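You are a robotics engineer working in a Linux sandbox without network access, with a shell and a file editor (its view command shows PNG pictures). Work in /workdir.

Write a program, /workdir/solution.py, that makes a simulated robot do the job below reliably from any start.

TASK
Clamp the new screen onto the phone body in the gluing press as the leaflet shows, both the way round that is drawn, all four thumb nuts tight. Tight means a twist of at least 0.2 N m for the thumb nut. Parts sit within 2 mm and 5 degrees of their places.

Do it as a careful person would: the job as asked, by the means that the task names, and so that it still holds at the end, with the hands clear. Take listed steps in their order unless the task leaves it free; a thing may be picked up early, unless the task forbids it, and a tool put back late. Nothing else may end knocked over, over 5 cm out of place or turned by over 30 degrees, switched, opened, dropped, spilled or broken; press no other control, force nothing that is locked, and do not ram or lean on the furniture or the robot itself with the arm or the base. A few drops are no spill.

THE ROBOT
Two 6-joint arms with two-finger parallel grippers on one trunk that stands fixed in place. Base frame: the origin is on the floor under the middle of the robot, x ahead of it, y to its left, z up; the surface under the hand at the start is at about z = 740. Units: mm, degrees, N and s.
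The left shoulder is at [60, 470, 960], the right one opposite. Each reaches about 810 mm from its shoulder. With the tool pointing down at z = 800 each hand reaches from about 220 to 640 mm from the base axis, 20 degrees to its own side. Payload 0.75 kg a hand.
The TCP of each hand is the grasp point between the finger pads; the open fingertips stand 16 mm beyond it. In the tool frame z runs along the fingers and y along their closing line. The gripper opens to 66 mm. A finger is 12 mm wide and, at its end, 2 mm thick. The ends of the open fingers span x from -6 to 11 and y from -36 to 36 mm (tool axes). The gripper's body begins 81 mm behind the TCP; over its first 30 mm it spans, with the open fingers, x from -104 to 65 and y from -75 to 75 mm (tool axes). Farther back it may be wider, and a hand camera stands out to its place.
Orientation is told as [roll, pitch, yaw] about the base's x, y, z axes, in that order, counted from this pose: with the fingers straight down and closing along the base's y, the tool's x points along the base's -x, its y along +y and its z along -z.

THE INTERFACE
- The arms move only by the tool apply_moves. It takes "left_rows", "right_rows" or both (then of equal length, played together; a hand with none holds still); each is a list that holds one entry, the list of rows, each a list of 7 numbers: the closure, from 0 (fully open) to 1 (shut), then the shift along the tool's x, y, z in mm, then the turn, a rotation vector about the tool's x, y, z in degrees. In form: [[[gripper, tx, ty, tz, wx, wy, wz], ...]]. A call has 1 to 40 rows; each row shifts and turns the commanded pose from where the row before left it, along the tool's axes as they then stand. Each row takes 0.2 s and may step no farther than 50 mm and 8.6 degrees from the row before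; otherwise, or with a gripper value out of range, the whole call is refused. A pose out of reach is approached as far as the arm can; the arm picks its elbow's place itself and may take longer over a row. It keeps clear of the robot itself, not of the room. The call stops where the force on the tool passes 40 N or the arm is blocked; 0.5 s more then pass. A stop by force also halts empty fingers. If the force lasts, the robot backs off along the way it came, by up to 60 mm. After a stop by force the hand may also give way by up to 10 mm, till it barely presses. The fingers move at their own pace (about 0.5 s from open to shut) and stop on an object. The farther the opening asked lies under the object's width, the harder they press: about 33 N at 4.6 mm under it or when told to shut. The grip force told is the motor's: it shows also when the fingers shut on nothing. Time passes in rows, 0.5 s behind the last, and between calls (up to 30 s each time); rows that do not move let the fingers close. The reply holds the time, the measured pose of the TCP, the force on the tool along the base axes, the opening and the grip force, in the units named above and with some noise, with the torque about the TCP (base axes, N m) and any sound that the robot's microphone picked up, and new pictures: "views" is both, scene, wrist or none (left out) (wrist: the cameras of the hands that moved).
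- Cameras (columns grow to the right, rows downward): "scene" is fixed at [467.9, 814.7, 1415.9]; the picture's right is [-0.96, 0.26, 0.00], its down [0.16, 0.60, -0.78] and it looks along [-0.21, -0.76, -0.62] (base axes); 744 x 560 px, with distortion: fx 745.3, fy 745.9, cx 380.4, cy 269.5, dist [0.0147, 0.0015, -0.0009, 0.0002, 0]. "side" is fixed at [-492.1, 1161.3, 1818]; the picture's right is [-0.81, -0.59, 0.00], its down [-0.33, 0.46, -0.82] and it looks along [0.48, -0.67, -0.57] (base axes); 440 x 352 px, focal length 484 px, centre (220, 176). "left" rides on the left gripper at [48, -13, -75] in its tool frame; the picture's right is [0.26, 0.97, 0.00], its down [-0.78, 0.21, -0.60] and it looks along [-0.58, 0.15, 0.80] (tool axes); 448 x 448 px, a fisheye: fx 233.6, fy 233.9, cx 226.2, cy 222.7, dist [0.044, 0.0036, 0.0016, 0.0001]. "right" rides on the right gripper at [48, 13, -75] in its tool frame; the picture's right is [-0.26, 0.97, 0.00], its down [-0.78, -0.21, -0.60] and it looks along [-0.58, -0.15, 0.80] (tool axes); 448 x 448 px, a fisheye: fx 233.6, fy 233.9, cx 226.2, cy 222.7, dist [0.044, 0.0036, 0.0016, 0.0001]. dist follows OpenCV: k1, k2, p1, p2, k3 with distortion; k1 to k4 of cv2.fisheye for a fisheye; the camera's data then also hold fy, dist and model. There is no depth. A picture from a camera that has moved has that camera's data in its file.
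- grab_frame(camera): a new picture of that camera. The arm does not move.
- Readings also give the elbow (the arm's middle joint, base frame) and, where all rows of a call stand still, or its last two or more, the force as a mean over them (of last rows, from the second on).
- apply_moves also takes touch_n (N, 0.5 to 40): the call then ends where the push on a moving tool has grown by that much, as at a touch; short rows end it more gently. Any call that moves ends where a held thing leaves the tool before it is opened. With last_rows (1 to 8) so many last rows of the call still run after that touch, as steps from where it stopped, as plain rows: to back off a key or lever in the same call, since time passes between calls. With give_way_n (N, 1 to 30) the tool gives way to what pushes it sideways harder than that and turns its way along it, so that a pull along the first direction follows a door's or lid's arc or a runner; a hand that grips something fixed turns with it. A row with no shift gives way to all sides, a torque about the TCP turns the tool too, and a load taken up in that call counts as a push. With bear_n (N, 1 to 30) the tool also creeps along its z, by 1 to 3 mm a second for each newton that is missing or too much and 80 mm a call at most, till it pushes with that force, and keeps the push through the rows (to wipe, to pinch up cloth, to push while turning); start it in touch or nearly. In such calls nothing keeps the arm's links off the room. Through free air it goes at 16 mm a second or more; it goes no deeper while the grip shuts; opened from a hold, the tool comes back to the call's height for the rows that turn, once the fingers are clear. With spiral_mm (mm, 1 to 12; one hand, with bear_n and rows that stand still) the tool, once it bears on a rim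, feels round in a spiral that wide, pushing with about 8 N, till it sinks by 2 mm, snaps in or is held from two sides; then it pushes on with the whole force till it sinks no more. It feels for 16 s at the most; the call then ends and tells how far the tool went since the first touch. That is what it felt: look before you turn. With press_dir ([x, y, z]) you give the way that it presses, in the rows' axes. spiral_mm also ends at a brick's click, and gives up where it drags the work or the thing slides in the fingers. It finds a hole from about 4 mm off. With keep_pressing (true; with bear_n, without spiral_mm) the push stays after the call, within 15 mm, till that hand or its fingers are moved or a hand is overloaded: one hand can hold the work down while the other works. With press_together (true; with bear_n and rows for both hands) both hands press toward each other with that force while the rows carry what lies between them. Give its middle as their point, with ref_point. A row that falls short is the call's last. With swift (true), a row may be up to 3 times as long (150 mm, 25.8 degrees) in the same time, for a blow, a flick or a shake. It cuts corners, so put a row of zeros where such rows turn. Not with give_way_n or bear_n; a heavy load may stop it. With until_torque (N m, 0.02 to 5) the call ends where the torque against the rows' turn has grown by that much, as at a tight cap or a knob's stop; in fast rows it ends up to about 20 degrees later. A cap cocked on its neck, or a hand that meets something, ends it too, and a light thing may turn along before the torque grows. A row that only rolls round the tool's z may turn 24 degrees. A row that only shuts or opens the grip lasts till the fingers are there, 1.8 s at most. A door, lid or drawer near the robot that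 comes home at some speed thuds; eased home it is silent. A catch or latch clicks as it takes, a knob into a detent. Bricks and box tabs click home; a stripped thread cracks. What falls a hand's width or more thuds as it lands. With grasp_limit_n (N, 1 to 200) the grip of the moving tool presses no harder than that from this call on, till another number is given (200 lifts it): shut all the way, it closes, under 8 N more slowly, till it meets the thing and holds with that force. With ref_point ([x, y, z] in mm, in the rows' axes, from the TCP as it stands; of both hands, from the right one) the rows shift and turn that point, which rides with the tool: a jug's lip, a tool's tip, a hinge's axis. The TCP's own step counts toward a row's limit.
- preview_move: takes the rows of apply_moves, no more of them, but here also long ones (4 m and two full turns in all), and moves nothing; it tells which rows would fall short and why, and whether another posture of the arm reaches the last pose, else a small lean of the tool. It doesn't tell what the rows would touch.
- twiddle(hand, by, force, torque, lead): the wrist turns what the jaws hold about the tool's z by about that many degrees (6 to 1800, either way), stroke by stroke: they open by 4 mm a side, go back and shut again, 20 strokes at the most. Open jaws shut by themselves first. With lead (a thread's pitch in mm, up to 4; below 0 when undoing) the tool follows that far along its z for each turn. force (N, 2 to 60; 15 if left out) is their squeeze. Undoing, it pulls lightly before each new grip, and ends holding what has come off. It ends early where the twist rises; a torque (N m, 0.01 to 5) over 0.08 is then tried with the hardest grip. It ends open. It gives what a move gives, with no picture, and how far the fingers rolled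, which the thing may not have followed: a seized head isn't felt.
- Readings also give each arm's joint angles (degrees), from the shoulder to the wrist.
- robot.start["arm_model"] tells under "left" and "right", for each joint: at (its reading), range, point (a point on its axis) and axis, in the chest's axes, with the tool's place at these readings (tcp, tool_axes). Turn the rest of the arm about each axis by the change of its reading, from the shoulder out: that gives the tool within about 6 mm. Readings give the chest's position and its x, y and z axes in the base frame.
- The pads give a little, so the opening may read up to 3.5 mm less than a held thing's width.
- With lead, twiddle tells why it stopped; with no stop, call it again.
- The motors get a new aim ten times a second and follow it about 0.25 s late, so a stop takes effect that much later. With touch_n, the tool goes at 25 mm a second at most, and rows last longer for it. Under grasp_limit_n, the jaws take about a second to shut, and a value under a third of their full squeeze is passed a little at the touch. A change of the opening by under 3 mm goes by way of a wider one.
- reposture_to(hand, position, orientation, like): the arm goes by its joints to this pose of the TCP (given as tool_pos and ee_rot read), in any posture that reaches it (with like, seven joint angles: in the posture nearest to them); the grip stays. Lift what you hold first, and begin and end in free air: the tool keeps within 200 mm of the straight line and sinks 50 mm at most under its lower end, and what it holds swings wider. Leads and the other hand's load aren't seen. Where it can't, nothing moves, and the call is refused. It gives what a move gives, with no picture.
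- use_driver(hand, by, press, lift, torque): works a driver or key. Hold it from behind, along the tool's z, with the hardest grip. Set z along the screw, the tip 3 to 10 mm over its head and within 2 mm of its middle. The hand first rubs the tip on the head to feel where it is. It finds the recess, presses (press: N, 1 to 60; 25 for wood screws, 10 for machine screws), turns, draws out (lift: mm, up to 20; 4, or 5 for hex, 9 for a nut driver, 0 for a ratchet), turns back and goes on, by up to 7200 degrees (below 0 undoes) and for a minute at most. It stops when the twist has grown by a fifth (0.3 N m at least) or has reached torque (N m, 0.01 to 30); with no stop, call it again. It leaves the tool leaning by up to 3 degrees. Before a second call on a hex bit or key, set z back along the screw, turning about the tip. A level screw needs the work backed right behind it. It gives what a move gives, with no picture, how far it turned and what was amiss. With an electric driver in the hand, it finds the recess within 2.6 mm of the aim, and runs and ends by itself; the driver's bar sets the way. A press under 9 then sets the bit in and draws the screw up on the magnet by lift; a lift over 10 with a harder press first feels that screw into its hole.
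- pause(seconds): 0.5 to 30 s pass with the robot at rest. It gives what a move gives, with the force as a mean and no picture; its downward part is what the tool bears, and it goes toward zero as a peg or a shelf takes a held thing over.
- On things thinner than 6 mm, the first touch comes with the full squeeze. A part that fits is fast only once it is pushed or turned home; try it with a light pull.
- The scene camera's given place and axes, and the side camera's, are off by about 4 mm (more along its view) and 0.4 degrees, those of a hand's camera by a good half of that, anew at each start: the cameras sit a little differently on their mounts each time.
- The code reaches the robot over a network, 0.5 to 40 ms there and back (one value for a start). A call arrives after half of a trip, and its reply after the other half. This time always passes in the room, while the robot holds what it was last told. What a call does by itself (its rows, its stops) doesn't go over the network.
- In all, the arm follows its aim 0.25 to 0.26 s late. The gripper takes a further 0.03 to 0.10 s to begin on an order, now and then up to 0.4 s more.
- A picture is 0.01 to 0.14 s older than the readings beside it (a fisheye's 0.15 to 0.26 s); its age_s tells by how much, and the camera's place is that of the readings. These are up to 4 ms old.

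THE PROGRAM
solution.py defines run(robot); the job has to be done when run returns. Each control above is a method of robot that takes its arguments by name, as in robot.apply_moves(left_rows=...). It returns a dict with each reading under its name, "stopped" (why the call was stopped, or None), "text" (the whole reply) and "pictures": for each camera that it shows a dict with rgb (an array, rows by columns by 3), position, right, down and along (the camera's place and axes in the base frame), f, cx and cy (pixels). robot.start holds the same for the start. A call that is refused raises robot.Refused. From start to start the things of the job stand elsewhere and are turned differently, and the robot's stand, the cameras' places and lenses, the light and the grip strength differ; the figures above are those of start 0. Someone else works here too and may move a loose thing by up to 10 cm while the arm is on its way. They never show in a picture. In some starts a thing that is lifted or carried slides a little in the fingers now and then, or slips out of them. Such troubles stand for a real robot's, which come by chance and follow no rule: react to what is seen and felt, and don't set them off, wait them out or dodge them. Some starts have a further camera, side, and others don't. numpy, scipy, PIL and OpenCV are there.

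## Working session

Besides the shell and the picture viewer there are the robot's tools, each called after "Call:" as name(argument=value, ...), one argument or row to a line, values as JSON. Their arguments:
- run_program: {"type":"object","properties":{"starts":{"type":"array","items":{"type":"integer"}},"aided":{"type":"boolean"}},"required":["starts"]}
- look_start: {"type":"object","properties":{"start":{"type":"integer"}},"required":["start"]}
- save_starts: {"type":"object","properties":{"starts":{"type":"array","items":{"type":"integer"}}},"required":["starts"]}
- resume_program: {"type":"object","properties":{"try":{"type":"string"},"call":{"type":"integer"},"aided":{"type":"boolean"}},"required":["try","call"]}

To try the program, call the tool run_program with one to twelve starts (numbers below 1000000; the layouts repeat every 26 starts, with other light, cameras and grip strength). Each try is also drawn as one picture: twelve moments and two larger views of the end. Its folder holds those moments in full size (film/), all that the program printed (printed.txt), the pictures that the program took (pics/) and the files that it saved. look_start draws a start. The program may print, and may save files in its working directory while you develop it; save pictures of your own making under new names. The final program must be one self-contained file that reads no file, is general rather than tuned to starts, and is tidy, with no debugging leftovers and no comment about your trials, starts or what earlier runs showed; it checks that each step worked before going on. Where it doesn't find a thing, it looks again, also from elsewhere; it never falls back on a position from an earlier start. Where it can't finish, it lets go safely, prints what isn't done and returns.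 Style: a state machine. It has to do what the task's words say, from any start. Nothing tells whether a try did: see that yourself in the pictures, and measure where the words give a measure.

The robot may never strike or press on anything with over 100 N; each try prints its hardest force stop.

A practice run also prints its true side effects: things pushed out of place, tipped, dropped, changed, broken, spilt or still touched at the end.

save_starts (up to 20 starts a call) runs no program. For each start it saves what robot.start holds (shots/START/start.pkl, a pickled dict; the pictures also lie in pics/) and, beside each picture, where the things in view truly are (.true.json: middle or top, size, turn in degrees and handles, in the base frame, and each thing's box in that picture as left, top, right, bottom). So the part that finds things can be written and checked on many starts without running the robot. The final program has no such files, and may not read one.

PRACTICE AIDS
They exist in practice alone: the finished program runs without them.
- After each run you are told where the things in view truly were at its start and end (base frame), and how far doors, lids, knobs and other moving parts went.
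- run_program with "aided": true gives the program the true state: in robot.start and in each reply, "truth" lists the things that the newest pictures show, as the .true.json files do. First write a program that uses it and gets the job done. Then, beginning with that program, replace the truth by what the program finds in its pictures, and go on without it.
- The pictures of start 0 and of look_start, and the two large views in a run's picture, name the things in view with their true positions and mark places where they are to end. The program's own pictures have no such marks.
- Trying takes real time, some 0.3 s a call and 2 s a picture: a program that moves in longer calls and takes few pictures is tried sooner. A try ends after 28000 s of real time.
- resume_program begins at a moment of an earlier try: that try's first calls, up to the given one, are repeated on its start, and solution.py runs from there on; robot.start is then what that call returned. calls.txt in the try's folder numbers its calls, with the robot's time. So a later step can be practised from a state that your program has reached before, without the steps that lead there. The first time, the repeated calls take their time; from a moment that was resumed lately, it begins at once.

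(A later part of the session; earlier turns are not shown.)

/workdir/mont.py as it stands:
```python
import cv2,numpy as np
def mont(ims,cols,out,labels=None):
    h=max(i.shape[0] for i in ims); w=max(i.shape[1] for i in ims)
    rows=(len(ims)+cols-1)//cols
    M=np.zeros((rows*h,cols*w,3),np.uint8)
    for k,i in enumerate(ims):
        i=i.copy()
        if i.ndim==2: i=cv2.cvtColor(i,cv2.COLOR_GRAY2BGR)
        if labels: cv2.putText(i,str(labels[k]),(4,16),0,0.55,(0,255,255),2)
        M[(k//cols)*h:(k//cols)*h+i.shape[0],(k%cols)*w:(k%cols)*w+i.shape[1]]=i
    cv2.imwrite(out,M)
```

```bash
cd /workdir && cat fw.py show.py | head -120; awk '$1>=375 && $1<=450' runs/016_start21/notes.txt | cut -c1-120 | head -130
```

```text
import glob,pickle,sys,time,os
for _f in sorted(glob.glob('/workdir/src/[a-z]_*.py')): exec(compile(open(_f).read(),_f,'exec'))
from mont import mont
np.set_printoptions(precision=2,suppress=True,linewidth=180)
def draw(v,sc=2,crop=None,gam=.7):
    im=(255*(v.lens['rgb'][:,:,::-1]/255.)**gam).astype(np.uint8)
    im=cv2.resize(im,None,fx=sc,fy=sc,interpolation=cv2.INTER_CUBIC)
    uv,ok=v.debug[:2]
    for u,a in zip(uv,ok): cv2.circle(im,tuple(((u+.5)*sc*16-8).astype(int)),14,(0,255,0) if a else (0,0,255),-1,cv2.LINE_AA,4)
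    if crop:
        c=((uv.min(0)+uv.max(0))/2*sc).astype(int);r=int(crop*sc)
        im=cv2.copyMakeBorder(im,r,r,r,r,0)[c[1]:c[1]+2*r,c[0]:c[0]+2*r]
    return im
def rect(v,X,z,x0,x1,y0,y1,s,gam=.8):
    xs,ys=np.meshgrid(np.arange(x0,x1,1/s),np.arange(y1,y0,-1/s))
    uv=v.project(carry(X,np.stack([xs,ys,xs*0+z],-1)))
    im=View.sample(np.ascontiguousarray(v.lens['rgb'][:,:,::-1]),uv,cv2.INTER_CUBIC)
    return (255*(im/255.)**gam).astype(np.uint8)
def note(*a,**k): pass
def keep(*a,**k): pass
def stream(p):
    out=[]
    with open(p,'rb') as f:
        while True:
            try: out.append(pickle.load(f))
            except (EOFError,pickle.UnpicklingError): return out
def unpack(o):
    for p in o['pictures'].values():
        if 'rgb' not in p: p['rgb']=cv2.imdecode(p['png'],1)
    return o
def log(run): return stream(glob.glob(f'/workdir/runs/{run}')[0]+'/log.pkl')
TRACE=[]
def trace(view,tag,kind,fit,extra=None): TRACE.append((tag,kind.name,fit.share,fit.count,extra,getattr(fit,'debug',(np.zeros((0,2)),[]))[:2]))
def overlay(rgb,marks,sc=1.4):
    im=cv2.resize((255*(rgb[:,:,::-1]/255.)**.7).astype(np.uint8),None,fx=sc,fy=sc,interpolation=cv2.INTER_CUBIC)
    for uv,ok,txt in marks:
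        for u,a in zip(uv,ok): cv2.circle(im,tuple(((u+.5)*sc*16-8).astype(int)),10,(0,255,0) if a else (0,0,255),-1,cv2.LINE_AA,4)
        if len(uv): cv2.putText(im,txt,tuple(np.maximum(uv.min(0)*sc,(0,12)).astype(int)),0,.42,(255,0,255),1,cv2.LINE_AA)
    return im
NAME={'corner block':BLOCK,'silicone pad':PAD,'phone body':BODY,'new screen':SCREEN,'pressure plate':PLATE,'nylon washer':WASHER,'thumb nut':NUT,'press base':PRESS}
def mapimg(B):
    H=B.heights();im=np.dstack([B.floor*90,np.clip((H-740)*2,0,255),B.paper*90]).astype(np.uint8)
    for t in B.loose: cv2.putText(im,t.kind.name.split()[-1][:2]+'%.1f'%t.merit,cells(t.pose[:3,3]).tolist(),0,.35,(255,255,255))
    return im[100:620,30:400]
import io,zlib,base64
_ALL_STEPS=STEPS
_src=open('/workdir/dev.py').read()
exec(_src[_src.index('def _named'):_src.index('def snapshot')]+_src[_src.index('def thaw'):_src.index('def restore')])
class _R: pass
def snaps(run): return stream(glob.glob(f'/workdir/runs/{run}')[0]+'/snap.pkl')
def job_at(run,n,state=None,L=None):
    L=L or log(run);S=[s for s in snaps(run) if s[0]<=n and state in (None,s[1])][-1]
    r=_R();r.start=unpack(L[0]);J=Job(r);thaw(J,S[2]);return J
# show.py run n n n ... [-z]: pictures at these calls with the fits traced there
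exec(open('fw.py').read())
args=[a for a in sys.argv[1:] if not a.startswith('-')]
run=args[0];L=log(run);K=stream(glob.glob(f'runs/{run}')[0]+'/keep.pkl') if glob.glob(f'runs/{run}/keep.pkl') else []
ims=[]
for n in map(int,args[1:]):
    o=unpack(L[n])
    for side,p in o['pictures'].items():
        if side not in HANDS:
            ims.append(cv2.resize(p['rgb'][:,:,::-1],(627,627)));continue
        marks=[(*d['marks'],'%s %.2f %s'%(d['what'],d['share'],'%.2f'%d['extra'] if d['what']=='find' else '')) for t,k,d in K if k==n and t=='trace' and d['side']==side and '-n' not in sys.argv]
        if '-z' in sys.argv:
            im=overlay(p['rgb'],marks,3)[3*90:3*299,3*120:3*329].copy()
        else: im=overlay(p['rgb'],marks)
        cv2.putText(im,str(n),(5,20),0,.7,(0,255,255),2);ims.append(im)
c=3 if len(ims)>4 else 2 if len(ims)>1 else 1
while len(ims)%c: ims.append(ims[0]*0)
cv2.imwrite('v/s.png',np.vstack([np.hstack(ims[i:i+c]) for i in range(0,len(ims),c)]))
375 576s STATE check
375 576s    follow press 0.72 153 [-0.17 -0.28  0.57 -0.21 -0.01  0.01]
375 576s    check washer 0.92 34 [ 0.05 -0.73  0.57  0.31  0.08  0.  ]
375 576s STATE choose
375 576s plan washer [ 486.27 -158.57  751.94] right cost 0.4 lean 7 width 20 place [92.  34.3]
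375 576s STATE approach
376 579s    found off by [-3.47  1.3   2.92] lean 0
376 579s plan washer [ 482.79 -157.27  754.85] right cost 0.4 lean 7 width 20 place [92.  34.3]
376 579s STATE grasp
377 581s    follow washer 0.96 46 [ 0.21  0.05 -1.   -0.02 -0.01  0.01]
378 582s    aim 0 [ 1.76  1.31  0.    0.62 -0.93 -0.03] height 5.6
379 583s    aim 1 [-0.64 -0.1   0.    0.42 -0.28  0.07] height 5.8
379 583s    lower: left 5.8 pushed 0.0 [-2.26 -1.32]
380 584s    lower: left -0.2 pushed 0.0 [-1.08 -1.09]
381 586s    gripped 18.50 [-1.08 -1.09  0.2   0.14 -0.05 -0.14]
382 587s    hold washer 0.94 47 [ 1.41  0.22  1.07 -2.09 -0.31 -0.24]
382 587s STATE insert
383 589s    hold washer 0.88 44 [-0.07 -0.06  0.06 -0.61  0.05 -0.06]
383 589s    follow press 0.57 144 [-0.45  0.32  0.92 -0.1   0.17 -0.01]
384 590s    hold washer 0.90 45 [ 0.    0.    0.02 -0.35  0.14 -0.03]
384 590s    follow press 0.49 113 [ 0.66 -0.31 -0.36  0.04 -0.08  0.1 ]
384 590s    aim 0 [ 1.08  1.26  0.    0.92 -0.54  0.31] height 7.0
385 591s    aim 1 [ 1.32  1.05  0.    0.84 -0.68  0.17] height 4.3
386 592s    aim 2 [ 0.93  1.02  0.    0.63 -0.74  0.05] height 4.3
387 593s    aim 3 [-0.42  0.03  0.    0.3  -0.43  0.34] height 3.7
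387 593s    lower: left 7.7 pushed 0.0 [-1.03 -0.62]
388 594s    lower: left 2.3 pushed 0.0 [ 0.01 -0.3 ]
389 595s    lower: left 1.4 pushed 1.1 [ 0.09 -0.22]
390 596s    lower: left -0.6 pushed 0.0 [ 0.84 -0.08]
390 596s    lower: left 6.2 pushed 0.0 [ 0.84 -0.08]
391 597s    lower: left 3.5 pushed 0.0 [0.86 0.03]
392 598s    lower: left 3.1 pushed 2.6 [0.74 0.12]
393 599s    lower: left 3.0 pushed 5.8 [0.74 0.12]
393 599s    seated [ 0.74  0.12 -3.99  0.54 -0.54  0.13]
396 603s STATE check
396 603s    follow press 0.54 134 [-0.23  0.06  0.76 -0.08  0.07 -0.03]
396 603s    check washer 0.89 34 [-0.11 -0.9  -0.33  0.49  0.23  0.  ]
396 603s STATE choose
396 603s plan washer [ 285.6  -160.53  753.38] left cost 3.9 lean 21 width 20 place [-92.   34.3]
396 603s STATE approach
398 611s    found off by [-1.46  1.05  1.85] lean 0
398 611s plan washer [ 284.14 -159.48  755.23] left cost 3.7 lean 21 width 20 place [-92.   34.3]
398 611s STATE grasp
399 613s    follow washer 0.98 47 [-0.3  -0.23 -0.8  -0.21 -0.15 -0.01]
400 614s    aim 0 [ 0.95 -2.48  0.   -0.82 -0.17  0.11] height 5.0
401 615s    aim 1 [ 0.38 -0.69  0.   -0.32 -0.01  0.12] height 1.2
401 615s    lower: left 1.2 pushed 0.0 [ 0.26 -0.33]
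402 616s    lower: left -4.0 pushed 0.0 [ 1.09 -2.19]
403 617s    gripped 17.70 [ 1.09 -2.17  4.02 -0.51 -0.05  0.03]
404 619s    hold washer 0.76 38 [ 1.37 -3.31  2.73 -1.5  11.46 -4.23]
404 619s STATE insert
405 623s    hold washer 0.80 40 [-0.12 -0.01  0.01  0.23  0.76 -0.21]
405 623s    follow press 0.66 247 [ 0.66  0.71 -0.87  0.02 -0.06  0.25]
406 625s    hold washer 0.92 47 [-0.23  0.14  0.13 -0.52  0.87 -0.51]
406 625s    follow press 0.65 182 [ 0.34  0.41  0.57 -0.02 -0.03  0.07]
406 625s    aim 0 [ 3.22 -1.58  0.    0.58 -1.34  0.92] height 8.8
407 626s    aim 1 [ 0.95  0.63  0.    1.24 -0.59  0.45] height 10.6
408 627s    aim 2 [ 0.83  0.73  0.    1.18 -0.52  0.5 ] height 10.6
409 628s    aim 3 [-0.45  1.34  0.    1.16 -0.04  0.34] height 11.5
410 629s    aim 4 [ 0.64  0.66  0.    0.43 -0.09  0.92] height 10.2
410 629s    lower: left 14.2 pushed 0.0 [-1.58  2.88]
411 630s    lower: left 12.5 pushed 2.3 [-2.34  2.88]
412 631s    lower: left 9.8 pushed 0.0 [-1.46  2.34]
413 632s    lower: left 6.2 pushed 0.0 [-0.37  2.35]
414 632s    lower: left 5.2 pushed 3.0 [0.06 2.26]
415 634s    lower: left 5.0 pushed 6.8 [-0.35  2.52]
416 634s    lower: left 4.9 pushed 10.7 [-0.67  2.95]
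417 637s    feel [-0.96  3.05 -4.83 -0.28  0.14  1.16]
418 640s    feel [-3.19  4.42 -5.61 -0.38  1.31  1.67]
419 642s    feel [-2.54  2.1  -4.5   0.69 -0.62  0.26]
420 645s    feel [-3.4   1.95 -5.3  -0.73  1.26  0.67]
421 646s    not in [-3.52  1.64 -0.77  0.09  0.49  0.34]
423 648s    hold washer 0.92 47 [-0.18  0.13  0.16  0.18  0.61 -0.16]
423 648s    follow press 0.67 177 [ 0.42  0.19  0.15  0.   -0.05 -0.03]
423 648s    aim 0 [ 3.36 -2.46  0.   -0.58 -1.35  0.22] height 6.0
424 649s    aim 1 [ 0.64 -0.06  0.    0.08 -0.68  0.26] height 7.7
424 649s    lower: left 11.7 pushed 0.0 [-1.05  1.64]
425 650s    lower: left 8.4 pushed 0.0 [-1.68  1.77]
426 651s    lower: left 5.3 pushed 0.0 [-0.43  0.74]
427 652s    lower: left 5.2 pushed 3.9 [-1.04  1.09]
428 653s    lower: left 5.0 pushed 7.7 [-1.21  1.05]
429 655s    feel [-2.38  1.82 -5.15 -0.25 -0.28  1.36]
430 658s    feel [-4.17  3.02 -5.37 -0.21  0.9   1.2 ]
431 660s    feel [-3.13  1.86 -4.59  0.67 -0.82  0.39]
432 663s    feel [-4.08  0.71 -5.26 -0.9   0.79  0.23]
433 664s    not in [-4.18  0.12 -0.82 -0.01 -0.05 -0.06]
435 666s    hold washer 0.88 45 [-0.2   0.25  0.17 -0.    0.18 -0.08]
435 666s    follow press 0.62 160 [ 0.18  0.45 -0.37 -0.01  0.02 -0.01]
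435 666s    aim 0 [ 2.49 -2.47  0.   -0.56 -0.72  0.11] height 8.5
436 667s    aim 1 [ 0.48 -1.41  0.   -0.01 -0.38  0.09] height 8.3
437 668s    aim 2 [-0.06 -1.41  0.    0.   -0.25  0.05] height 8.3
438 668s    aim 3 [ 0.39 -0.64  0.    0.02 -0.23  0.15] height 8.1
438 668s    lower: left 12.0 pushed 0.0 [-1.39  1.15]
439 670s    lower: left 6.8 pushed 0.0 [-1.01  1.27]
440 670s    lower: left 5.7 pushed 2.9 [-1.45  1.05]
441 671s    lower: left 5.5 pushed 6.7 [-1.57  1.16]
442 672s    lower: left 5.3 pushed 10.5 [-1.66  1.27]
443 675s    feel [-1.78  1.61 -5.15 -0.37 -0.14  1.33]
444 677s    feel [-2.56  2.84 -5.55 -0.66  1.11  1.65]
445 680s    feel [-1.81  2.16 -4.84  0.46 -0.89  0.4 ]
446 682s    feel [-2.48  2.93 -5.84 -1.01  1.07  0.86]
447 683s    not in [-2.49  2.46 -1.62 -0.18  0.44  0.1 ]
448 684s STATE insert
449 686s    hold washer 0.84 43 [-0.32  0.54  0.36 -1.44  0.17 -0.6 ]
449 686s    follow press 0.61 192 [ 0.49 -1.3  -0.36 -0.33 -0.05  0.27]
450 687s    hold washer 0.90 45 [ 0.02 -0.17 -0.07  1.47  0.35  0.43]
450 687s    follow press 0.57 143 [-0.31  1.15  0.54  0.06  0.03  0.04]
450 687s    aim 0 [ 2.42 -1.97  0.   -1.84 -1.67 -0.13] height 6.4
```

```bash
cd /workdir && python show.py 016_start21 399 404 406 423 450 502 -z; awk '$1>=485 && $1<=503' runs/016_start21/notes.txt | cut -c1-120 | grep -v "aim\|lower"; awk '$1>=584 && $1<=662' runs/016_start21/notes.txt | cut -c1-120 | grep -v "aim\|lower"
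```

```text
485 740s STATE lay_down
490 748s    laid at [ 0.85  1.8  -4.92  0.37  0.16  0.17]
493 751s plan washer [ 283.04 -161.48  759.46] left cost 3.9 lean 21 width 20 place [-92.   34.3]
493 751s STATE approach
494 754s    found off by [-1.07  3.92 -3.41] lean 0
494 754s plan washer [ 281.97 -157.56  756.05] left cost 3.5 lean 21 width 20 place [-92.   34.3]
494 754s STATE grasp
495 756s    follow washer 0.98 47 [ 0.46 -0.32 -1.15 -0.12  0.08  0.03]
501 762s    gripped 17.00 [ 0.93 -1.07  6.39 -0.52 -0.25 -0.06]
502 764s    hold washer 0.33 15 [ 0.12 -2.11  2.51 -5.16 -5.43  1.4 ]
502 764s STATE insert
503 768s    hold washer 0.43 20 [-0.11 -1.93  1.57  0.83 -4.89  1.81]
503 768s    follow press 0.70 309 [ 0.51 -0.24 -0.29 -0.14 -0.12 -0.03]
584 882s STATE lay_down
589 890s    laid at [  0.32   2.44 -11.35   0.4    0.02   0.44]
592 893s plan washer [ 282.08 -160.35  766.36] left cost 3.8 lean 21 width 20 place [-92.   34.3]
592 893s STATE approach
593 896s    found off by [ 1.43 -0.07 -9.28] lean 0
593 896s plan washer [ 283.52 -160.42  757.08] left cost 3.8 lean 21 width 20 place [-92.   34.3]
593 896s STATE grasp
594 897s    follow washer 0.98 47 [ 0.1  -0.61 -1.48 -0.09 -0.1  -0.02]
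598 902s    gripped 19.30 [-0.3  -0.83  1.2  -0.01 -0.08  0.08]
599 903s    hold washer 0.94 48 [ 0.56 -1.62  2.13  0.85 -4.02  1.55]
599 903s STATE insert
600 907s    hold washer 0.90 46 [ 0.    0.15  0.1   0.46 -0.83  0.33]
600 907s    follow press 0.74 397 [ 0.38 -0.55 -0.51 -0.29 -0.13 -0.11]
601 909s    hold washer 0.86 44 [-0.02  0.21  0.16  0.26 -0.29  0.12]
601 909s    follow press 0.69 295 [ 0.46  0.53  0.47 -0.04 -0.12  0.04]
610 919s    feel [-1.75  1.08 -1.62 -0.05  0.8   0.92]
613 922s    seated [-0.74  0.77 -7.88  0.03  0.39  0.13]
616 925s STATE check
616 925s    follow press 0.66 370 [-0.1  -0.28  0.56 -0.29 -0.04 -0.09]
616 925s    check washer 0.38 12 [ 0.1   0.14  3.74  0.03 -0.03  0.  ]
617 926s    follow press 0.68 313 [ 0.38  0.36  0.07 -0.09  0.01  0.05]
617 926s    check washer 0.47 15 [ 0.35  0.23  6.19 -0.17  0.13 -0.  ]
618 928s    follow press 0.70 408 [-0.89  0.13 -0.23 -0.07  0.12 -0.02]
618 928s    check washer 0.38 12 [ 0.26  0.25  4.55 -0.19  0.14 -0.  ]
618 928s STATE seek
619 931s    follow press 0.66 319 [ 0.67 -0.55  0.71 -0.02 -0.2  -0.03]
620 933s    follow press 0.84 390 [ 0.16 -0.17  0.17 -0.22 -0.11 -0.05]
621 935s    follow press 0.72 358 [0.29 0.03 0.51 0.02 0.   0.04]
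621 935s    in place? [-92.   34.3]
621 935s    follow press 0.72 358 [ 0.03 -0.04  0.09 -0.03  0.03  0.02]
621 935s    check washer 0.37 10 [-0.05  0.16  4.45  0.04 -0.   -0.  ]
621 935s STATE choose
621 935s plan washer [482.83 157.81 782.04] left cost 5.2 lean 7 width 20 place [-92.   34.3]
621 935s STATE approach
622 941s STATE seek
623 945s    follow press 0.66 315 [ 0.26 -0.29  0.83  0.02 -0.22  0.04]
624 948s    follow press 0.85 382 [ 0.16  0.07  0.14 -0.32 -0.09  0.03]
625 950s    follow press 0.66 339 [ 0.37 -0.01  0.65  0.08 -0.15  0.19]
625 950s    in place? [-92.   34.3]
625 950s    follow press 0.66 339 [ 0.08 -0.05  0.21  0.04 -0.02  0.02]
625 950s    check washer 0.39 11 [-0.21  0.08  4.35  0.03 -0.02 -0.  ]
625 950s STATE choose
625 950s plan washer [482.02 157.39 782.08] left cost 5.2 lean 7 width 20 place [-92.   34.3]
625 950s STATE approach
626 956s STATE seek
627 960s    follow press 0.68 324 [ 0.32 -0.85  0.11 -0.05 -0.13 -0.02]
628 963s    follow press 0.84 369 [ 0.18  0.37  0.27 -0.26 -0.12  0.09]
629 965s    follow press 0.69 354 [ 0.67 -0.03  1.17  0.2  -0.09 -0.02]
629 965s    in place? [-92.   34.3]
629 965s    follow press 0.68 349 [ 0.1  -0.05  0.25  0.07 -0.    0.01]
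629 965s    check washer 0.46 13 [-0.19  0.08  4.33  0.02  0.02 -0.  ]
629 965s STATE choose
629 965s plan washer [468.61 150.43 795.8 ] left cost 3.9 lean 7 width 20 place [-92.   34.3]
629 965s STATE approach
630 969s STATE seek
631 970s    follow press 0.72 329 [-0.4  -0.82 -0.11 -0.1  -0.01  0.05]
632 974s    follow press 0.81 370 [ 0.48 -0.14  0.44 -0.22 -0.17 -0.05]
633 976s    follow press 0.74 330 [ 0.48  0.14  0.55  0.25 -0.2   0.12]
633 976s    in place? [-92.   34.3]
633 976s    follow press 0.75 334 [ 0.05  0.01  0.09  0.11 -0.04  0.  ]
633 976s    check washer 0.44 12 [-0.31  0.    4.55  0.01  0.   -0.  ]
633 976s STATE choose
633 976s plan washer [467.9  150.3  796.61] left cost 3.7 lean 7 width 20 place [-92.   34.3]
633 976s STATE approach
634 980s    found off by [ 4.69  2.69 -2.38] lean 20
634 980s plan washer [472.59 152.99 794.23] left cost 3.7 lean 7 width 20 place [-92.   34.3]
634 980s STATE grasp
635 982s    follow washer 0.62 30 [ 0.78 -0.58 -0.1   0.56 -0.2   0.04]
639 986s    gripped 18.10 [ 0.18  0.75 -0.08 -0.37 -0.28  0.02]
640 987s    hold washer 0.69 34 [-0.11 -0.16  0.18  1.05 -2.42  0.19]
640 987s STATE insert
641 989s    hold washer 0.78 38 [ 0.21 -0.13 -0.15 -1.23 -1.68 -0.01]
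641 989s    follow press 0.66 246 [ 0.02  0.32 -0.25 -0.19 -0.17  0.02]
642 991s    hold washer 0.75 38 [ 0.22 -0.04 -0.35 -0.93 -0.56 -0.02]
642 991s    follow press 0.64 197 [-0.57 -0.59 -0.21 -0.13 -0.07  0.02]
650 1000s    feel [ 1.84 -0.36 -3.92 -0.42 -0.29  0.9 ]
657 1006s    seated [ 1.32  0.37 -2.33  0.08 -0.14  0.02]
660 1009s STATE check
660 1009s    follow press 0.59 208 [ 0.28  0.3  -0.23  0.   -0.11  0.09]
660 1009s    check washer 0.85 28 [ 0.34 -0.49  1.2   0.37  0.02  0.  ]
660 1009s STATE choose
660 1009s plan thumb nut [ 275.54 -213.07  741.15] right cost 0.7 lean 0 width 26 place [ 92.  -34.3]
660 1009s STATE approach
662 1015s    found off by [1.96 1.8  0.62] lean 0
662 1015s plan thumb nut [ 277.5  -211.27  741.77] right cost 7.1 lean 0 width 26 spot [277.19   3.34]
662 1015s STATE grasp
```

View /workdir/v/s.png

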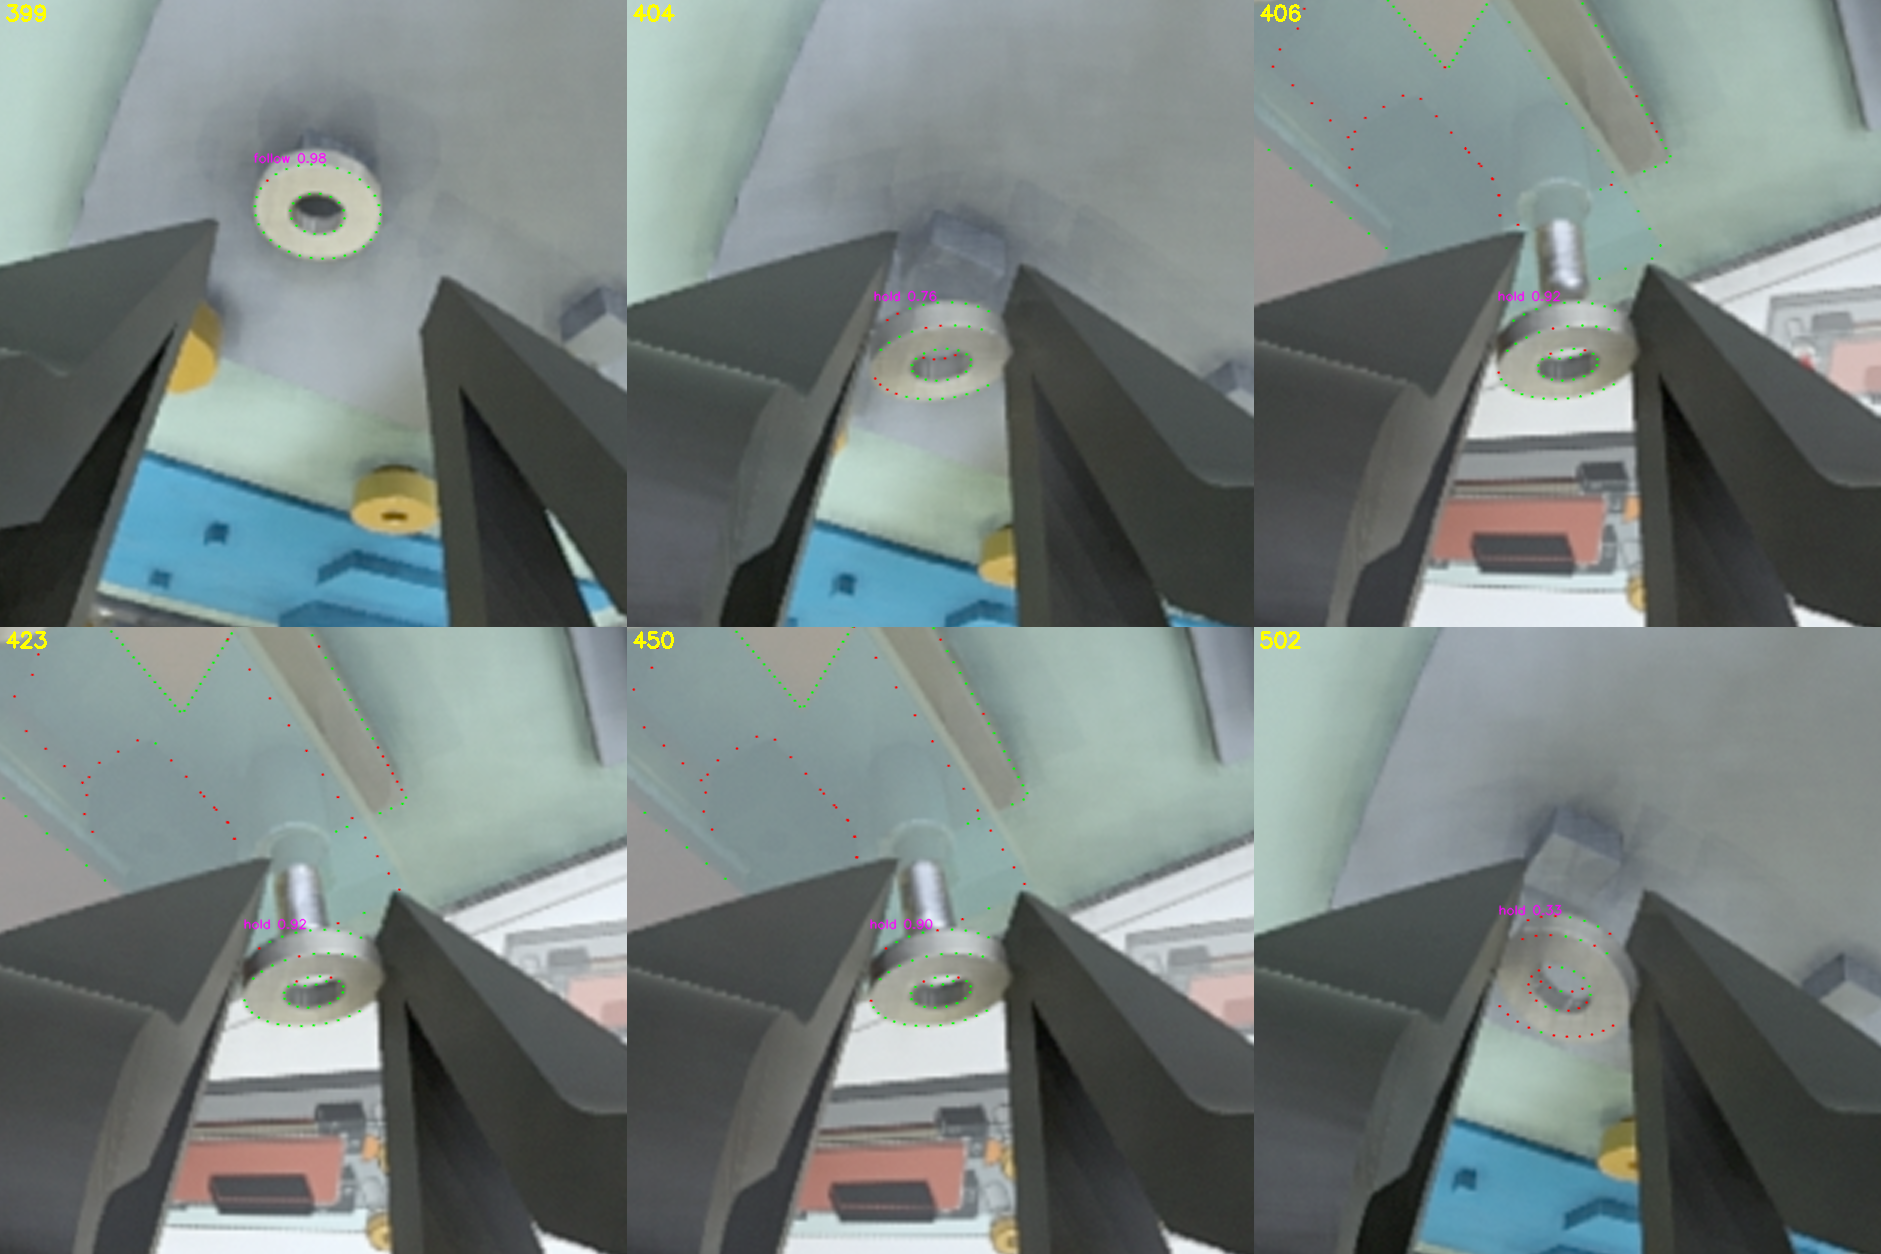

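```bash
cd /workdir && grep -v "aim\|lower\|feel\|follow press\|STATE choose\|STATE grasp\|STATE check\|STATE approach" runs/016_start3/notes.txt | awk '$1>=245' | cut -c1-125 | head -150
```

```text
245 522s loose [('plate', [263.0, 16.0, 740.0], 1.6), ('asher', [281.0, -206.0, 752.0], 1.6), ('asher', [414.0, -205.0, 753.0
245 522s plan pressure plate [262.98  15.97 739.98] left cost 0.4 lean 7 width 15 place [0. 0.]
247 529s    found off by [ 0.44  1.13 -1.23] lean 0
247 529s plan pressure plate [263.41  17.1  738.75] left cost 0.4 lean 7 width 15 place [0. 0.]
255 537s    gripped 15.70 [ 0.85 -0.75 -0.18 -0.21 -0.2  -0.21]
256 539s    hold pressure plate 0.87 133 [-0.43 -0.07  1.25 -0.34  0.57 -0.15]
256 539s STATE insert
257 542s    hold pressure plate 0.75 114 [-0.1  -0.01 -0.08 -0.02  0.02  0.02]
258 543s    hold pressure plate 0.67 103 [ 0.04 -0.01 -0.04  0.01 -0.02  0.01]
264 549s    seated [ 0.96 -0.37  0.13 -0.26 -0.08 -0.19]
267 552s    check pressure plate 0.80 161 [-0.59 -0.23  0.75  0.02  0.26  0.15]
267 552s plan washer [ 414.32 -204.58  752.95] right cost 0.0 lean 0 width 20 place [ 92.  -34.3]
269 559s    found off by [-0.54  0.06  1.27] lean 0
269 559s plan washer [ 413.78 -204.52  754.22] right cost 0.4 lean 7 width 20 place [92.  34.3]
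270 561s    follow washer 0.96 46 [ 0.09 -0.06 -0.29  0.01 -0.05  0.  ]
273 565s    gripped 14.70 [ 2.28  1.21  3.61  0.51 -0.37 -0.33]
274 567s TROUBLE the washer is not in the fingers
274 567s STATE recover
277 570s STATE seek
278 571s plan washer [ 280.29 -211.88  753.11] right cost 0.0 lean 0 width 20 place [ 92.  -34.3]
279 577s    found off by [0.93 0.13 1.03] lean 0
279 577s plan washer [ 281.22 -211.76  754.14] right cost 6.7 lean 7 width 20 spot [266.93 -54.16]
280 579s    follow washer 0.98 47 [ 0.3   0.2  -0.35  0.02  0.03 -0.01]
285 584s    gripped 19.10 [-1.03 -2.33  0.02 -0.01  0.21 -0.16]
286 586s    hold washer 0.92 44 [ 0.4   0.76  2.28  1.8  -0.61  0.03]
286 586s STATE lay_down
291 591s    laid at [-1.18 -0.79 -6.16 -0.23  0.08  1.02]
294 594s plan washer [268.11 -53.37 744.09] left cost 0.0 lean 0 width 20 place [-92.   34.3]
296 602s    found off by [-0.07 -0.02 -3.58] lean 0
296 602s plan washer [268.04 -53.38 740.51] left cost 0.2 lean 0 width 20 place [-92.   34.3]
297 606s    follow washer 0.96 46 [ 0.62  0.01 -0.8   0.01 -0.03  0.  ]
302 612s    gripped 17.90 [ 0.07 -0.62 -0.49 -0.03  0.11 -0.1 ]
303 613s    hold washer 0.84 42 [-0.17 -0.09 -0.26  0.4  -0.04  0.  ]
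303 613s STATE insert
304 619s    hold washer 0.76 38 [ 0.03 -0.08 -0.02 -0.65 -0.88  0.01]
305 620s    hold washer 0.82 41 [-0.07  0.06 -0.19  1.29  0.09 -0.02]
315 630s    seated [ 0.64 -0.46 -0.53 -0.12 -0.45 -0.04]
318 633s    check washer 0.91 31 [-0.28 -0.64  0.57  0.44 -0.18  0.  ]
318 633s plan washer [ 481.   -203.11  752.15] right cost 0.0 lean 0 width 20 place [ 92.  -34.3]
320 640s    found off by [-20.82 -15.21  -5.31] lean 0
320 640s plan washer [ 460.18 -218.31  746.84] right cost 0.0 lean 0 width 20 place [ 92.  -34.3]
321 642s    follow washer 0.98 47 [-0.48 -0.08 -1.37 -0.1  -0.3   0.12]
329 650s    gripped 18.70 [-0.15 -0.45 -1.95  0.08  0.1  -0.28]
330 652s    hold washer 0.76 38 [ 1.03  0.27  0.36  1.52 -0.06  0.  ]
330 652s STATE insert
331 654s    hold washer 0.73 36 [ 0.1  -0.03 -0.04  0.36  0.23 -0.01]
332 656s    hold washer 0.78 39 [-0.04 -0.01 -0.04 -0.32  0.   -0.  ]
342 666s    seated [ 1.73  2.63 -1.16  0.45 -0.39  0.04]
345 669s    check washer 0.97 31 [ 0.27 -0.13  1.86  0.43  0.36 -0.  ]
345 669s plan washer [ 457.29 -217.59  747.24] right cost 0.4 lean 7 width 20 place [92.  34.3]
346 671s STATE seek
349 678s plan washer [ 346.36 -208.26  752.98] right cost 0.4 lean 7 width 20 place [92.  34.3]
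350 680s    found off by [1.14 0.87 1.2 ] lean 0
350 680s plan washer [ 347.5  -207.39  754.19] right cost 0.4 lean 7 width 20 place [92.  34.3]
351 682s    follow washer 0.98 47 [-0.27 -0.13 -0.77  0.03 -0.2   0.03]
357 688s    gripped 18.60 [ 0.82  0.04  1.    0.15 -0.09  0.05]
358 690s    hold washer 0.88 44 [1.69 0.31 1.89 0.24 0.09 0.03]
358 690s STATE insert
359 692s    hold washer 0.92 46 [-0.19 -0.03  0.21  0.15  0.31  0.03]
359 692s STATE seek_press
360 696s    hold washer 0.84 43 [-0.14 -0.06  0.22  1.29 -0.14  0.16]
360 696s STATE insert
361 699s    hold washer 0.82 41 [-0.03  0.02 -0.02 -0.67  0.24 -0.08]
362 701s    hold washer 0.84 42 [-0.07  0.07 -0.05 -0.11  0.74  0.  ]
369 708s    seated [ 0.29  1.27 -4.85  0.73 -0.92 -0.32]
372 711s    check washer 0.66 21 [ 0.4   0.07  0.75  0.18  0.05 -0.  ]
372 711s STATE survey
380 745s loose [('b nut', [362.0, -153.0, 741.0], 1.7), ('b nut', [558.0, -279.0, 741.0], 1.7), ('b nut', [307.0, -168.0, 743
380 745s STATE survey
388 781s loose [('b nut', [362.0, -151.0, 742.0], 1.7), ('b nut', [557.0, -279.0, 741.0], 1.7), ('b nut', [308.0, -169.0, 745
388 781s STATE survey
396 817s loose [('asher', [521.0, -198.0, 748.0], 1.1), ('b nut', [363.0, -152.0, 741.0], 1.7), ('b nut', [307.0, -170.0, 742
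396 817s plan washer [ 521.4  -198.27  748.43] right cost 6.7 lean 7 width 20 spot [266.93 -54.16]
397 823s    found off by [ 3.1   0.87 -5.33] lean 0
397 823s plan washer [ 524.5  -197.41  743.1 ] right cost 6.8 lean 27 width 20 place [-92.  -34.3]
398 829s    follow washer 0.42 20 [-0.41  0.4  -0.35 -0.01 -0.02  0.  ]
398 829s TROUBLE the washer is not where it was
398 829s STATE recover
400 831s plan washer [ 524.5  -197.41  743.1 ] right cost 6.9 lean 27 width 20 place [-92.  -34.3]
401 837s    found off by [-0.38 -0.27  1.54] lean 15
401 837s plan washer [ 524.12 -197.67  744.64] right cost 6.7 lean 27 width 20 place [-92.  -34.3]
402 839s    follow washer 0.96 46 [-0.05  0.17 -0.78  0.36 -0.08  0.02]
409 847s    stopped stopped in row 1 (right hand): the held thing left the tool; the commanded pose is now the measured one
409 847s TROUBLE the right arm was stopped: stopped in row 1 (right hand): the held thing left the tool; the commanded pose i
409 847s STATE recover
412 850s plan washer [ 523.86 -197.53  744.18] right cost 7.3 lean 27 width 20 place [-92.  -34.3]
413 855s    found off by [-0.8   2.5  -2.16] lean 0
413 855s plan washer [ 523.07 -195.03  742.02] right cost 7.1 lean 7 width 20 spot [266.93 -54.16]
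414 863s    follow washer 1.00 48 [ 0.57  0.38 -0.61  0.03 -0.05  0.01]
419 868s    gripped 19.20 [-0.41  0.34 -2.48  0.25 -0.28  0.05]
420 869s    hold washer 0.76 39 [0.33 0.16 0.35 1.3  0.12 0.14]
420 869s STATE lay_down
425 878s    laid at [ 0.76  1.55 -2.15  0.54 -0.39  0.14]
428 881s plan washer [266.17 -55.71 740.08] left cost 0.2 lean 0 width 20 place [-92.  -34.3]
430 891s    found off by [0.87 1.2  0.4 ] lean 0
430 891s plan washer [267.04 -54.51 740.49] left cost 0.2 lean 0 width 20 place [-92.  -34.3]
431 892s    follow washer 1.00 48 [-0.   -0.1  -0.38  0.02 -0.01  0.  ]
435 897s    gripped 19.30 [-0.97 -0.62 -0.4   0.18  0.37 -0.45]
436 898s    hold washer 0.90 46 [-0.04 -0.05 -0.32 -0.03 -0.4   0.  ]
436 898s STATE insert
437 903s    hold washer 0.98 50 [-0.1  -0.11 -0.26 -0.11 -1.01  0.  ]
438 905s    hold washer 0.86 44 [-0.05 -0.05 -0.12  0.76  0.08 -0.01]
449 915s    seated [-0.1   0.72 -0.17  0.14  0.19  0.13]
452 918s    check washer 0.78 28 [ 0.64 -0.7   0.97  0.35 -0.11  0.  ]
452 918s plan thumb nut [ 362.68 -151.56  741.  ] right cost 0.7 lean 0 width 26 place [ 92.  -34.3]
454 925s    found off by [-2.11  1.93  1.62] lean 0
454 925s plan thumb nut [ 360.57 -149.63  742.62] right cost 0.7 lean 0 width 26 place [ 92.  -34.3]
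455 927s    follow thumb nut 0.78 58 [-0.41 -0.46  0.45  0.16 -0.16 -0.03]
464 935s    gripped 24.20 [ 0.89  0.58  0.97  0.27 -0.08  0.25]
465 937s    hold thumb nut 0.98 44 [ 0.01  0.    1.49 -0.01  0.03 -0.02]
465 937s STATE insert
466 943s    hold thumb nut 0.84 38 [-0.09  0.01  0.27  0.47 -0.53  0.01]
467 945s    hold thumb nut 0.82 37 [-0.01  0.    0.01  0.04 -0.08  0.01]
481 958s    not in [-1.57  0.06  0.14  0.25  0.06 -0.03]
483 960s    hold thumb nut 0.80 37 [ 0.33  0.33  0.02 -0.24  0.21  0.  ]
495 972s    not in [-1.91 -0.62 -0.4  -0.38  0.65 -0.18]
497 974s    hold thumb nut 0.76 35 [ 0.58  0.55 -0.24 -0.94  0.91 -0.  ]
508 993s    first stroke 44 [0.37 3.86 3.94] 0.06
509 994s    pulled up 9.52 23.90
509 994s    not in [  1.6    3.16  -5.57   0.07   0.46 -37.66]
511 1006s STATE insert
512 1007s    hold thumb nut 0.83 38 [ 0.06 -0.01  0.38  0.51 -0.51 -0.02]
513 1008s    hold thumb nut 0.80 37 [ 0.1   0.06 -0.14  0.05 -0.05 -0.01]
527 1022s    not in [-1.65 -1.02 -1.08 -0.34  0.32 -0.19]
529 1024s    hold thumb nut 0.89 41 [-0.42 -0.35 -0.76 -0.17  0.12  0.01]
543 1045s    first stroke 44 [  7.79 -10.17   0.73] 0.02
544 1046s    pulled up 9.88 23.80
544 1046s    not in [  8.53  -7.83  -9.16  -0.93   0.8  -38.36]
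547 1059s    hold thumb nut 0.62 29 [ 1.35  0.75  1.09  4.62 -4.53 -0.05]
562 1082s    first stroke 44 [ 4.36 -5.78  1.31] -0.01
563 1083s    pulled up 8.39 23.80
563 1083s    not in [  4.83  -5.33  -7.09  -0.25   0.11 -38.28]
565 1095s STATE lay_down
571 1106s    laid at [-1.68 -1.73 -2.15 -0.17  0.    0.01]
574 1109s plan thumb nut [ 361.84 -148.35  745.27] right cost 0.7 lean 0 width 26 place [ 92.  -34.3]
575 1111s    found off by [ 0.92  1.33 -1.92] lean 0
575 1111s plan thumb nut [ 362.76 -147.02  743.35] right cost 0.7 lean 0 width 26 place [ 92.  -34.3]
576 1113s    follow thumb nut 0.86 64 [-0.04  0.25  0.13 -0.17 -0.01 -0.01]
582 1119s    gripped 23.90 [ 1.05 -0.27 -0.43 -0.06  0.02 -0.16]
583 1120s    hold thumb nut 0.93 42 [ 0.14  0.09  1.39  0.13 -0.11 -0.01]
583 1120s STATE insert
584 1126s    hold thumb nut 0.87 39 [-0.23 -0.12  0.41  0.18 -0.22 -0.  ]
584 1126s STATE seek_press
585 1135s    hold thumb nut 0.67 30 [ 0.13 -0.15 -0.43 -0.97  1.01 -0.02]
585 1135s STATE insert
586 1144s    hold thumb nut 0.87 39 [-0.15  0.09  0.44  0.77 -0.82  0.01]
586 1144s STATE seek_press
587 1153s    hold thumb nut 0.62 28 [ 0.1  -0.07 -0.6  -1.58  1.59 -0.01]
587 1153s STATE insert
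588 1162s    hold thumb nut 0.84 38 [-0.21 -0.04  0.66  1.06 -1.08  0.  ]
```

```bash
cd /workdir && awk '$1>=465 && $1<=511' runs/016_start3/notes.txt | cut -c1-125; python show.py 016_start3 467 483 512 584
```

```text
465 937s    hold thumb nut 0.98 44 [ 0.01  0.    1.49 -0.01  0.03 -0.02]
465 937s STATE insert
466 943s    hold thumb nut 0.84 38 [-0.09  0.01  0.27  0.47 -0.53  0.01]
466 943s    follow press 0.43 140 [-1.02  1.02  0.97  1.24 -0.03  0.11]
467 945s    hold thumb nut 0.82 37 [-0.01  0.    0.01  0.04 -0.08  0.01]
467 945s    follow press 0.45 136 [ 0.03 -0.16 -0.35  0.37 -0.05  0.09]
467 945s    aim 0 [ 4.14 -0.11  0.    0.86 -1.22 -0.18] height 6.8
468 946s    aim 1 [ 2.01 -0.52  0.    0.61 -0.36 -0.4 ] height 5.6
469 947s    aim 2 [ 1.67 -1.16  0.    0.2  -0.09 -0.32] height 4.5
470 948s    aim 3 [ 0.8  -0.68  0.    0.12 -0.12 -0.12] height 4.6
471 949s    aim 4 [-0.25 -0.34  0.    0.11 -0.04 -0.12] height 5.0
471 949s    lower: left 9.0 pushed 0.0 [-1.23 -1.42]
472 950s    lower: left 7.3 pushed 2.2 [-1.96 -1.89]
473 951s    lower: left 5.2 pushed 4.2 [-1.46 -1.4 ]
474 952s    lower: left 3.9 pushed 6.9 [-1.75 -0.15]
475 953s    lower: left 3.9 pushed 10.9 [-1.79 -0.12]
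475 953s    aim 0 [-1.81 -0.14  0.   -0.12  0.26  0.06] height -0.1
476 954s    aim 1 [-1.9  -0.15  0.   -0.12  0.27  0.06] height -0.1
477 955s    aim 2 [-1.76 -0.1   0.    0.06  0.15 -0.03] height -0.1
478 956s    aim 3 [-1.75 -0.11  0.    0.06  0.17 -0.04] height -0.1
479 956s    aim 4 [-1.61 -0.06  0.    0.24  0.05 -0.03] height -0.1
480 958s    aim 5 [-1.61 -0.06  0.    0.24  0.06 -0.03] height -0.1
481 958s    aim 6 [-1.6   0.03  0.    0.24  0.07 -0.03] height -0.1
481 958s    not in [-1.57  0.06  0.14  0.25  0.06 -0.03]
483 960s    hold thumb nut 0.80 37 [ 0.33  0.33  0.02 -0.24  0.21  0.  ]
483 960s    follow press 0.52 139 [ 0.68 -0.81 -0.59  0.27 -0.25 -0.12]
483 960s    aim 0 [ 5.05  1.07  0.    0.31 -0.53 -0.25] height 6.5
484 962s    aim 1 [ 2.27  0.46  0.   -0.17 -0.1  -0.18] height 6.5
485 963s    aim 2 [ 0.07  0.41  0.   -0.28  0.13 -0.18] height 6.1
485 963s    lower: left 10.1 pushed 0.0 [-1.11 -0.87]
486 964s    lower: left 7.7 pushed 1.6 [-1.84 -1.01]
487 964s    lower: left 4.4 pushed 0.0 [-2.22 -0.83]
488 965s    lower: left 4.4 pushed 3.7 [-2.3  -0.84]
489 966s    lower: left 4.4 pushed 7.6 [-2.3  -0.82]
489 966s    aim 0 [-2.23 -0.73  0.   -0.63  0.86 -0.28] height 0.4
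490 967s    aim 1 [-2.14 -0.67  0.   -0.54  0.69 -0.08] height 0.4
491 968s    aim 2 [-2.16 -0.68  0.   -0.45  0.76 -0.08] height 0.3
492 969s    aim 3 [-1.97 -0.62  0.   -0.35  0.59 -0.17] height 0.4
493 970s    aim 4 [-1.95 -0.65  0.   -0.44  0.56 -0.18] height 0.4
494 971s    aim 5 [-1.83 -0.51  0.   -0.34  0.61 -0.18] height 0.5
495 972s    aim 6 [-1.83 -0.53  0.   -0.35  0.63 -0.18] height 0.4
495 972s    not in [-1.91 -0.62 -0.4  -0.38  0.65 -0.18]
497 974s    hold thumb nut 0.76 35 [ 0.58  0.55 -0.24 -0.94  0.91 -0.  ]
497 974s    follow press 0.15 44 [ 0.2  -1.58  0.02 -0.15 -0.01  0.32]
497 974s    aim 0 [3.42 1.29 0.   0.04 0.5  0.07] height 9.0
498 975s    aim 1 [ 1.81 -0.25  0.   -0.38  0.88 -0.06] height 9.2
499 976s    aim 2 [ 1.15 -0.69  0.   -0.79  0.82  0.24] height 9.1
500 977s    aim 3 [-0.85 -0.75  0.   -0.91  0.92  0.43] height 9.8
501 978s    aim 4 [ 0.12  0.48  0.   -0.56  0.67  0.44] height 9.8
501 978s    lower: left 13.8 pushed 0.0 [-1.67 -1.51]
502 979s    lower: left 9.9 pushed 0.0 [-1.2  -0.84]
503 980s    lower: left 7.5 pushed 0.0 [-0.53 -0.27]
504 981s    lower: left 5.1 pushed 0.0 [-0.8  -0.68]
505 982s    lower: left 5.0 pushed 3.9 [-0.79 -0.69]
506 983s    lower: left 5.0 pushed 7.9 [-0.89 -0.67]
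506 983s    aim 0 [-0.71 -0.46  0.   -0.69  0.95  0.44] height 1.0
508 993s    first stroke 44 [0.37 3.86 3.94] 0.06
509 994s    pulled up 9.52 23.90
509 994s    not in [  1.6    3.16  -5.57   0.07   0.46 -37.66]
511 1006s STATE insert
```

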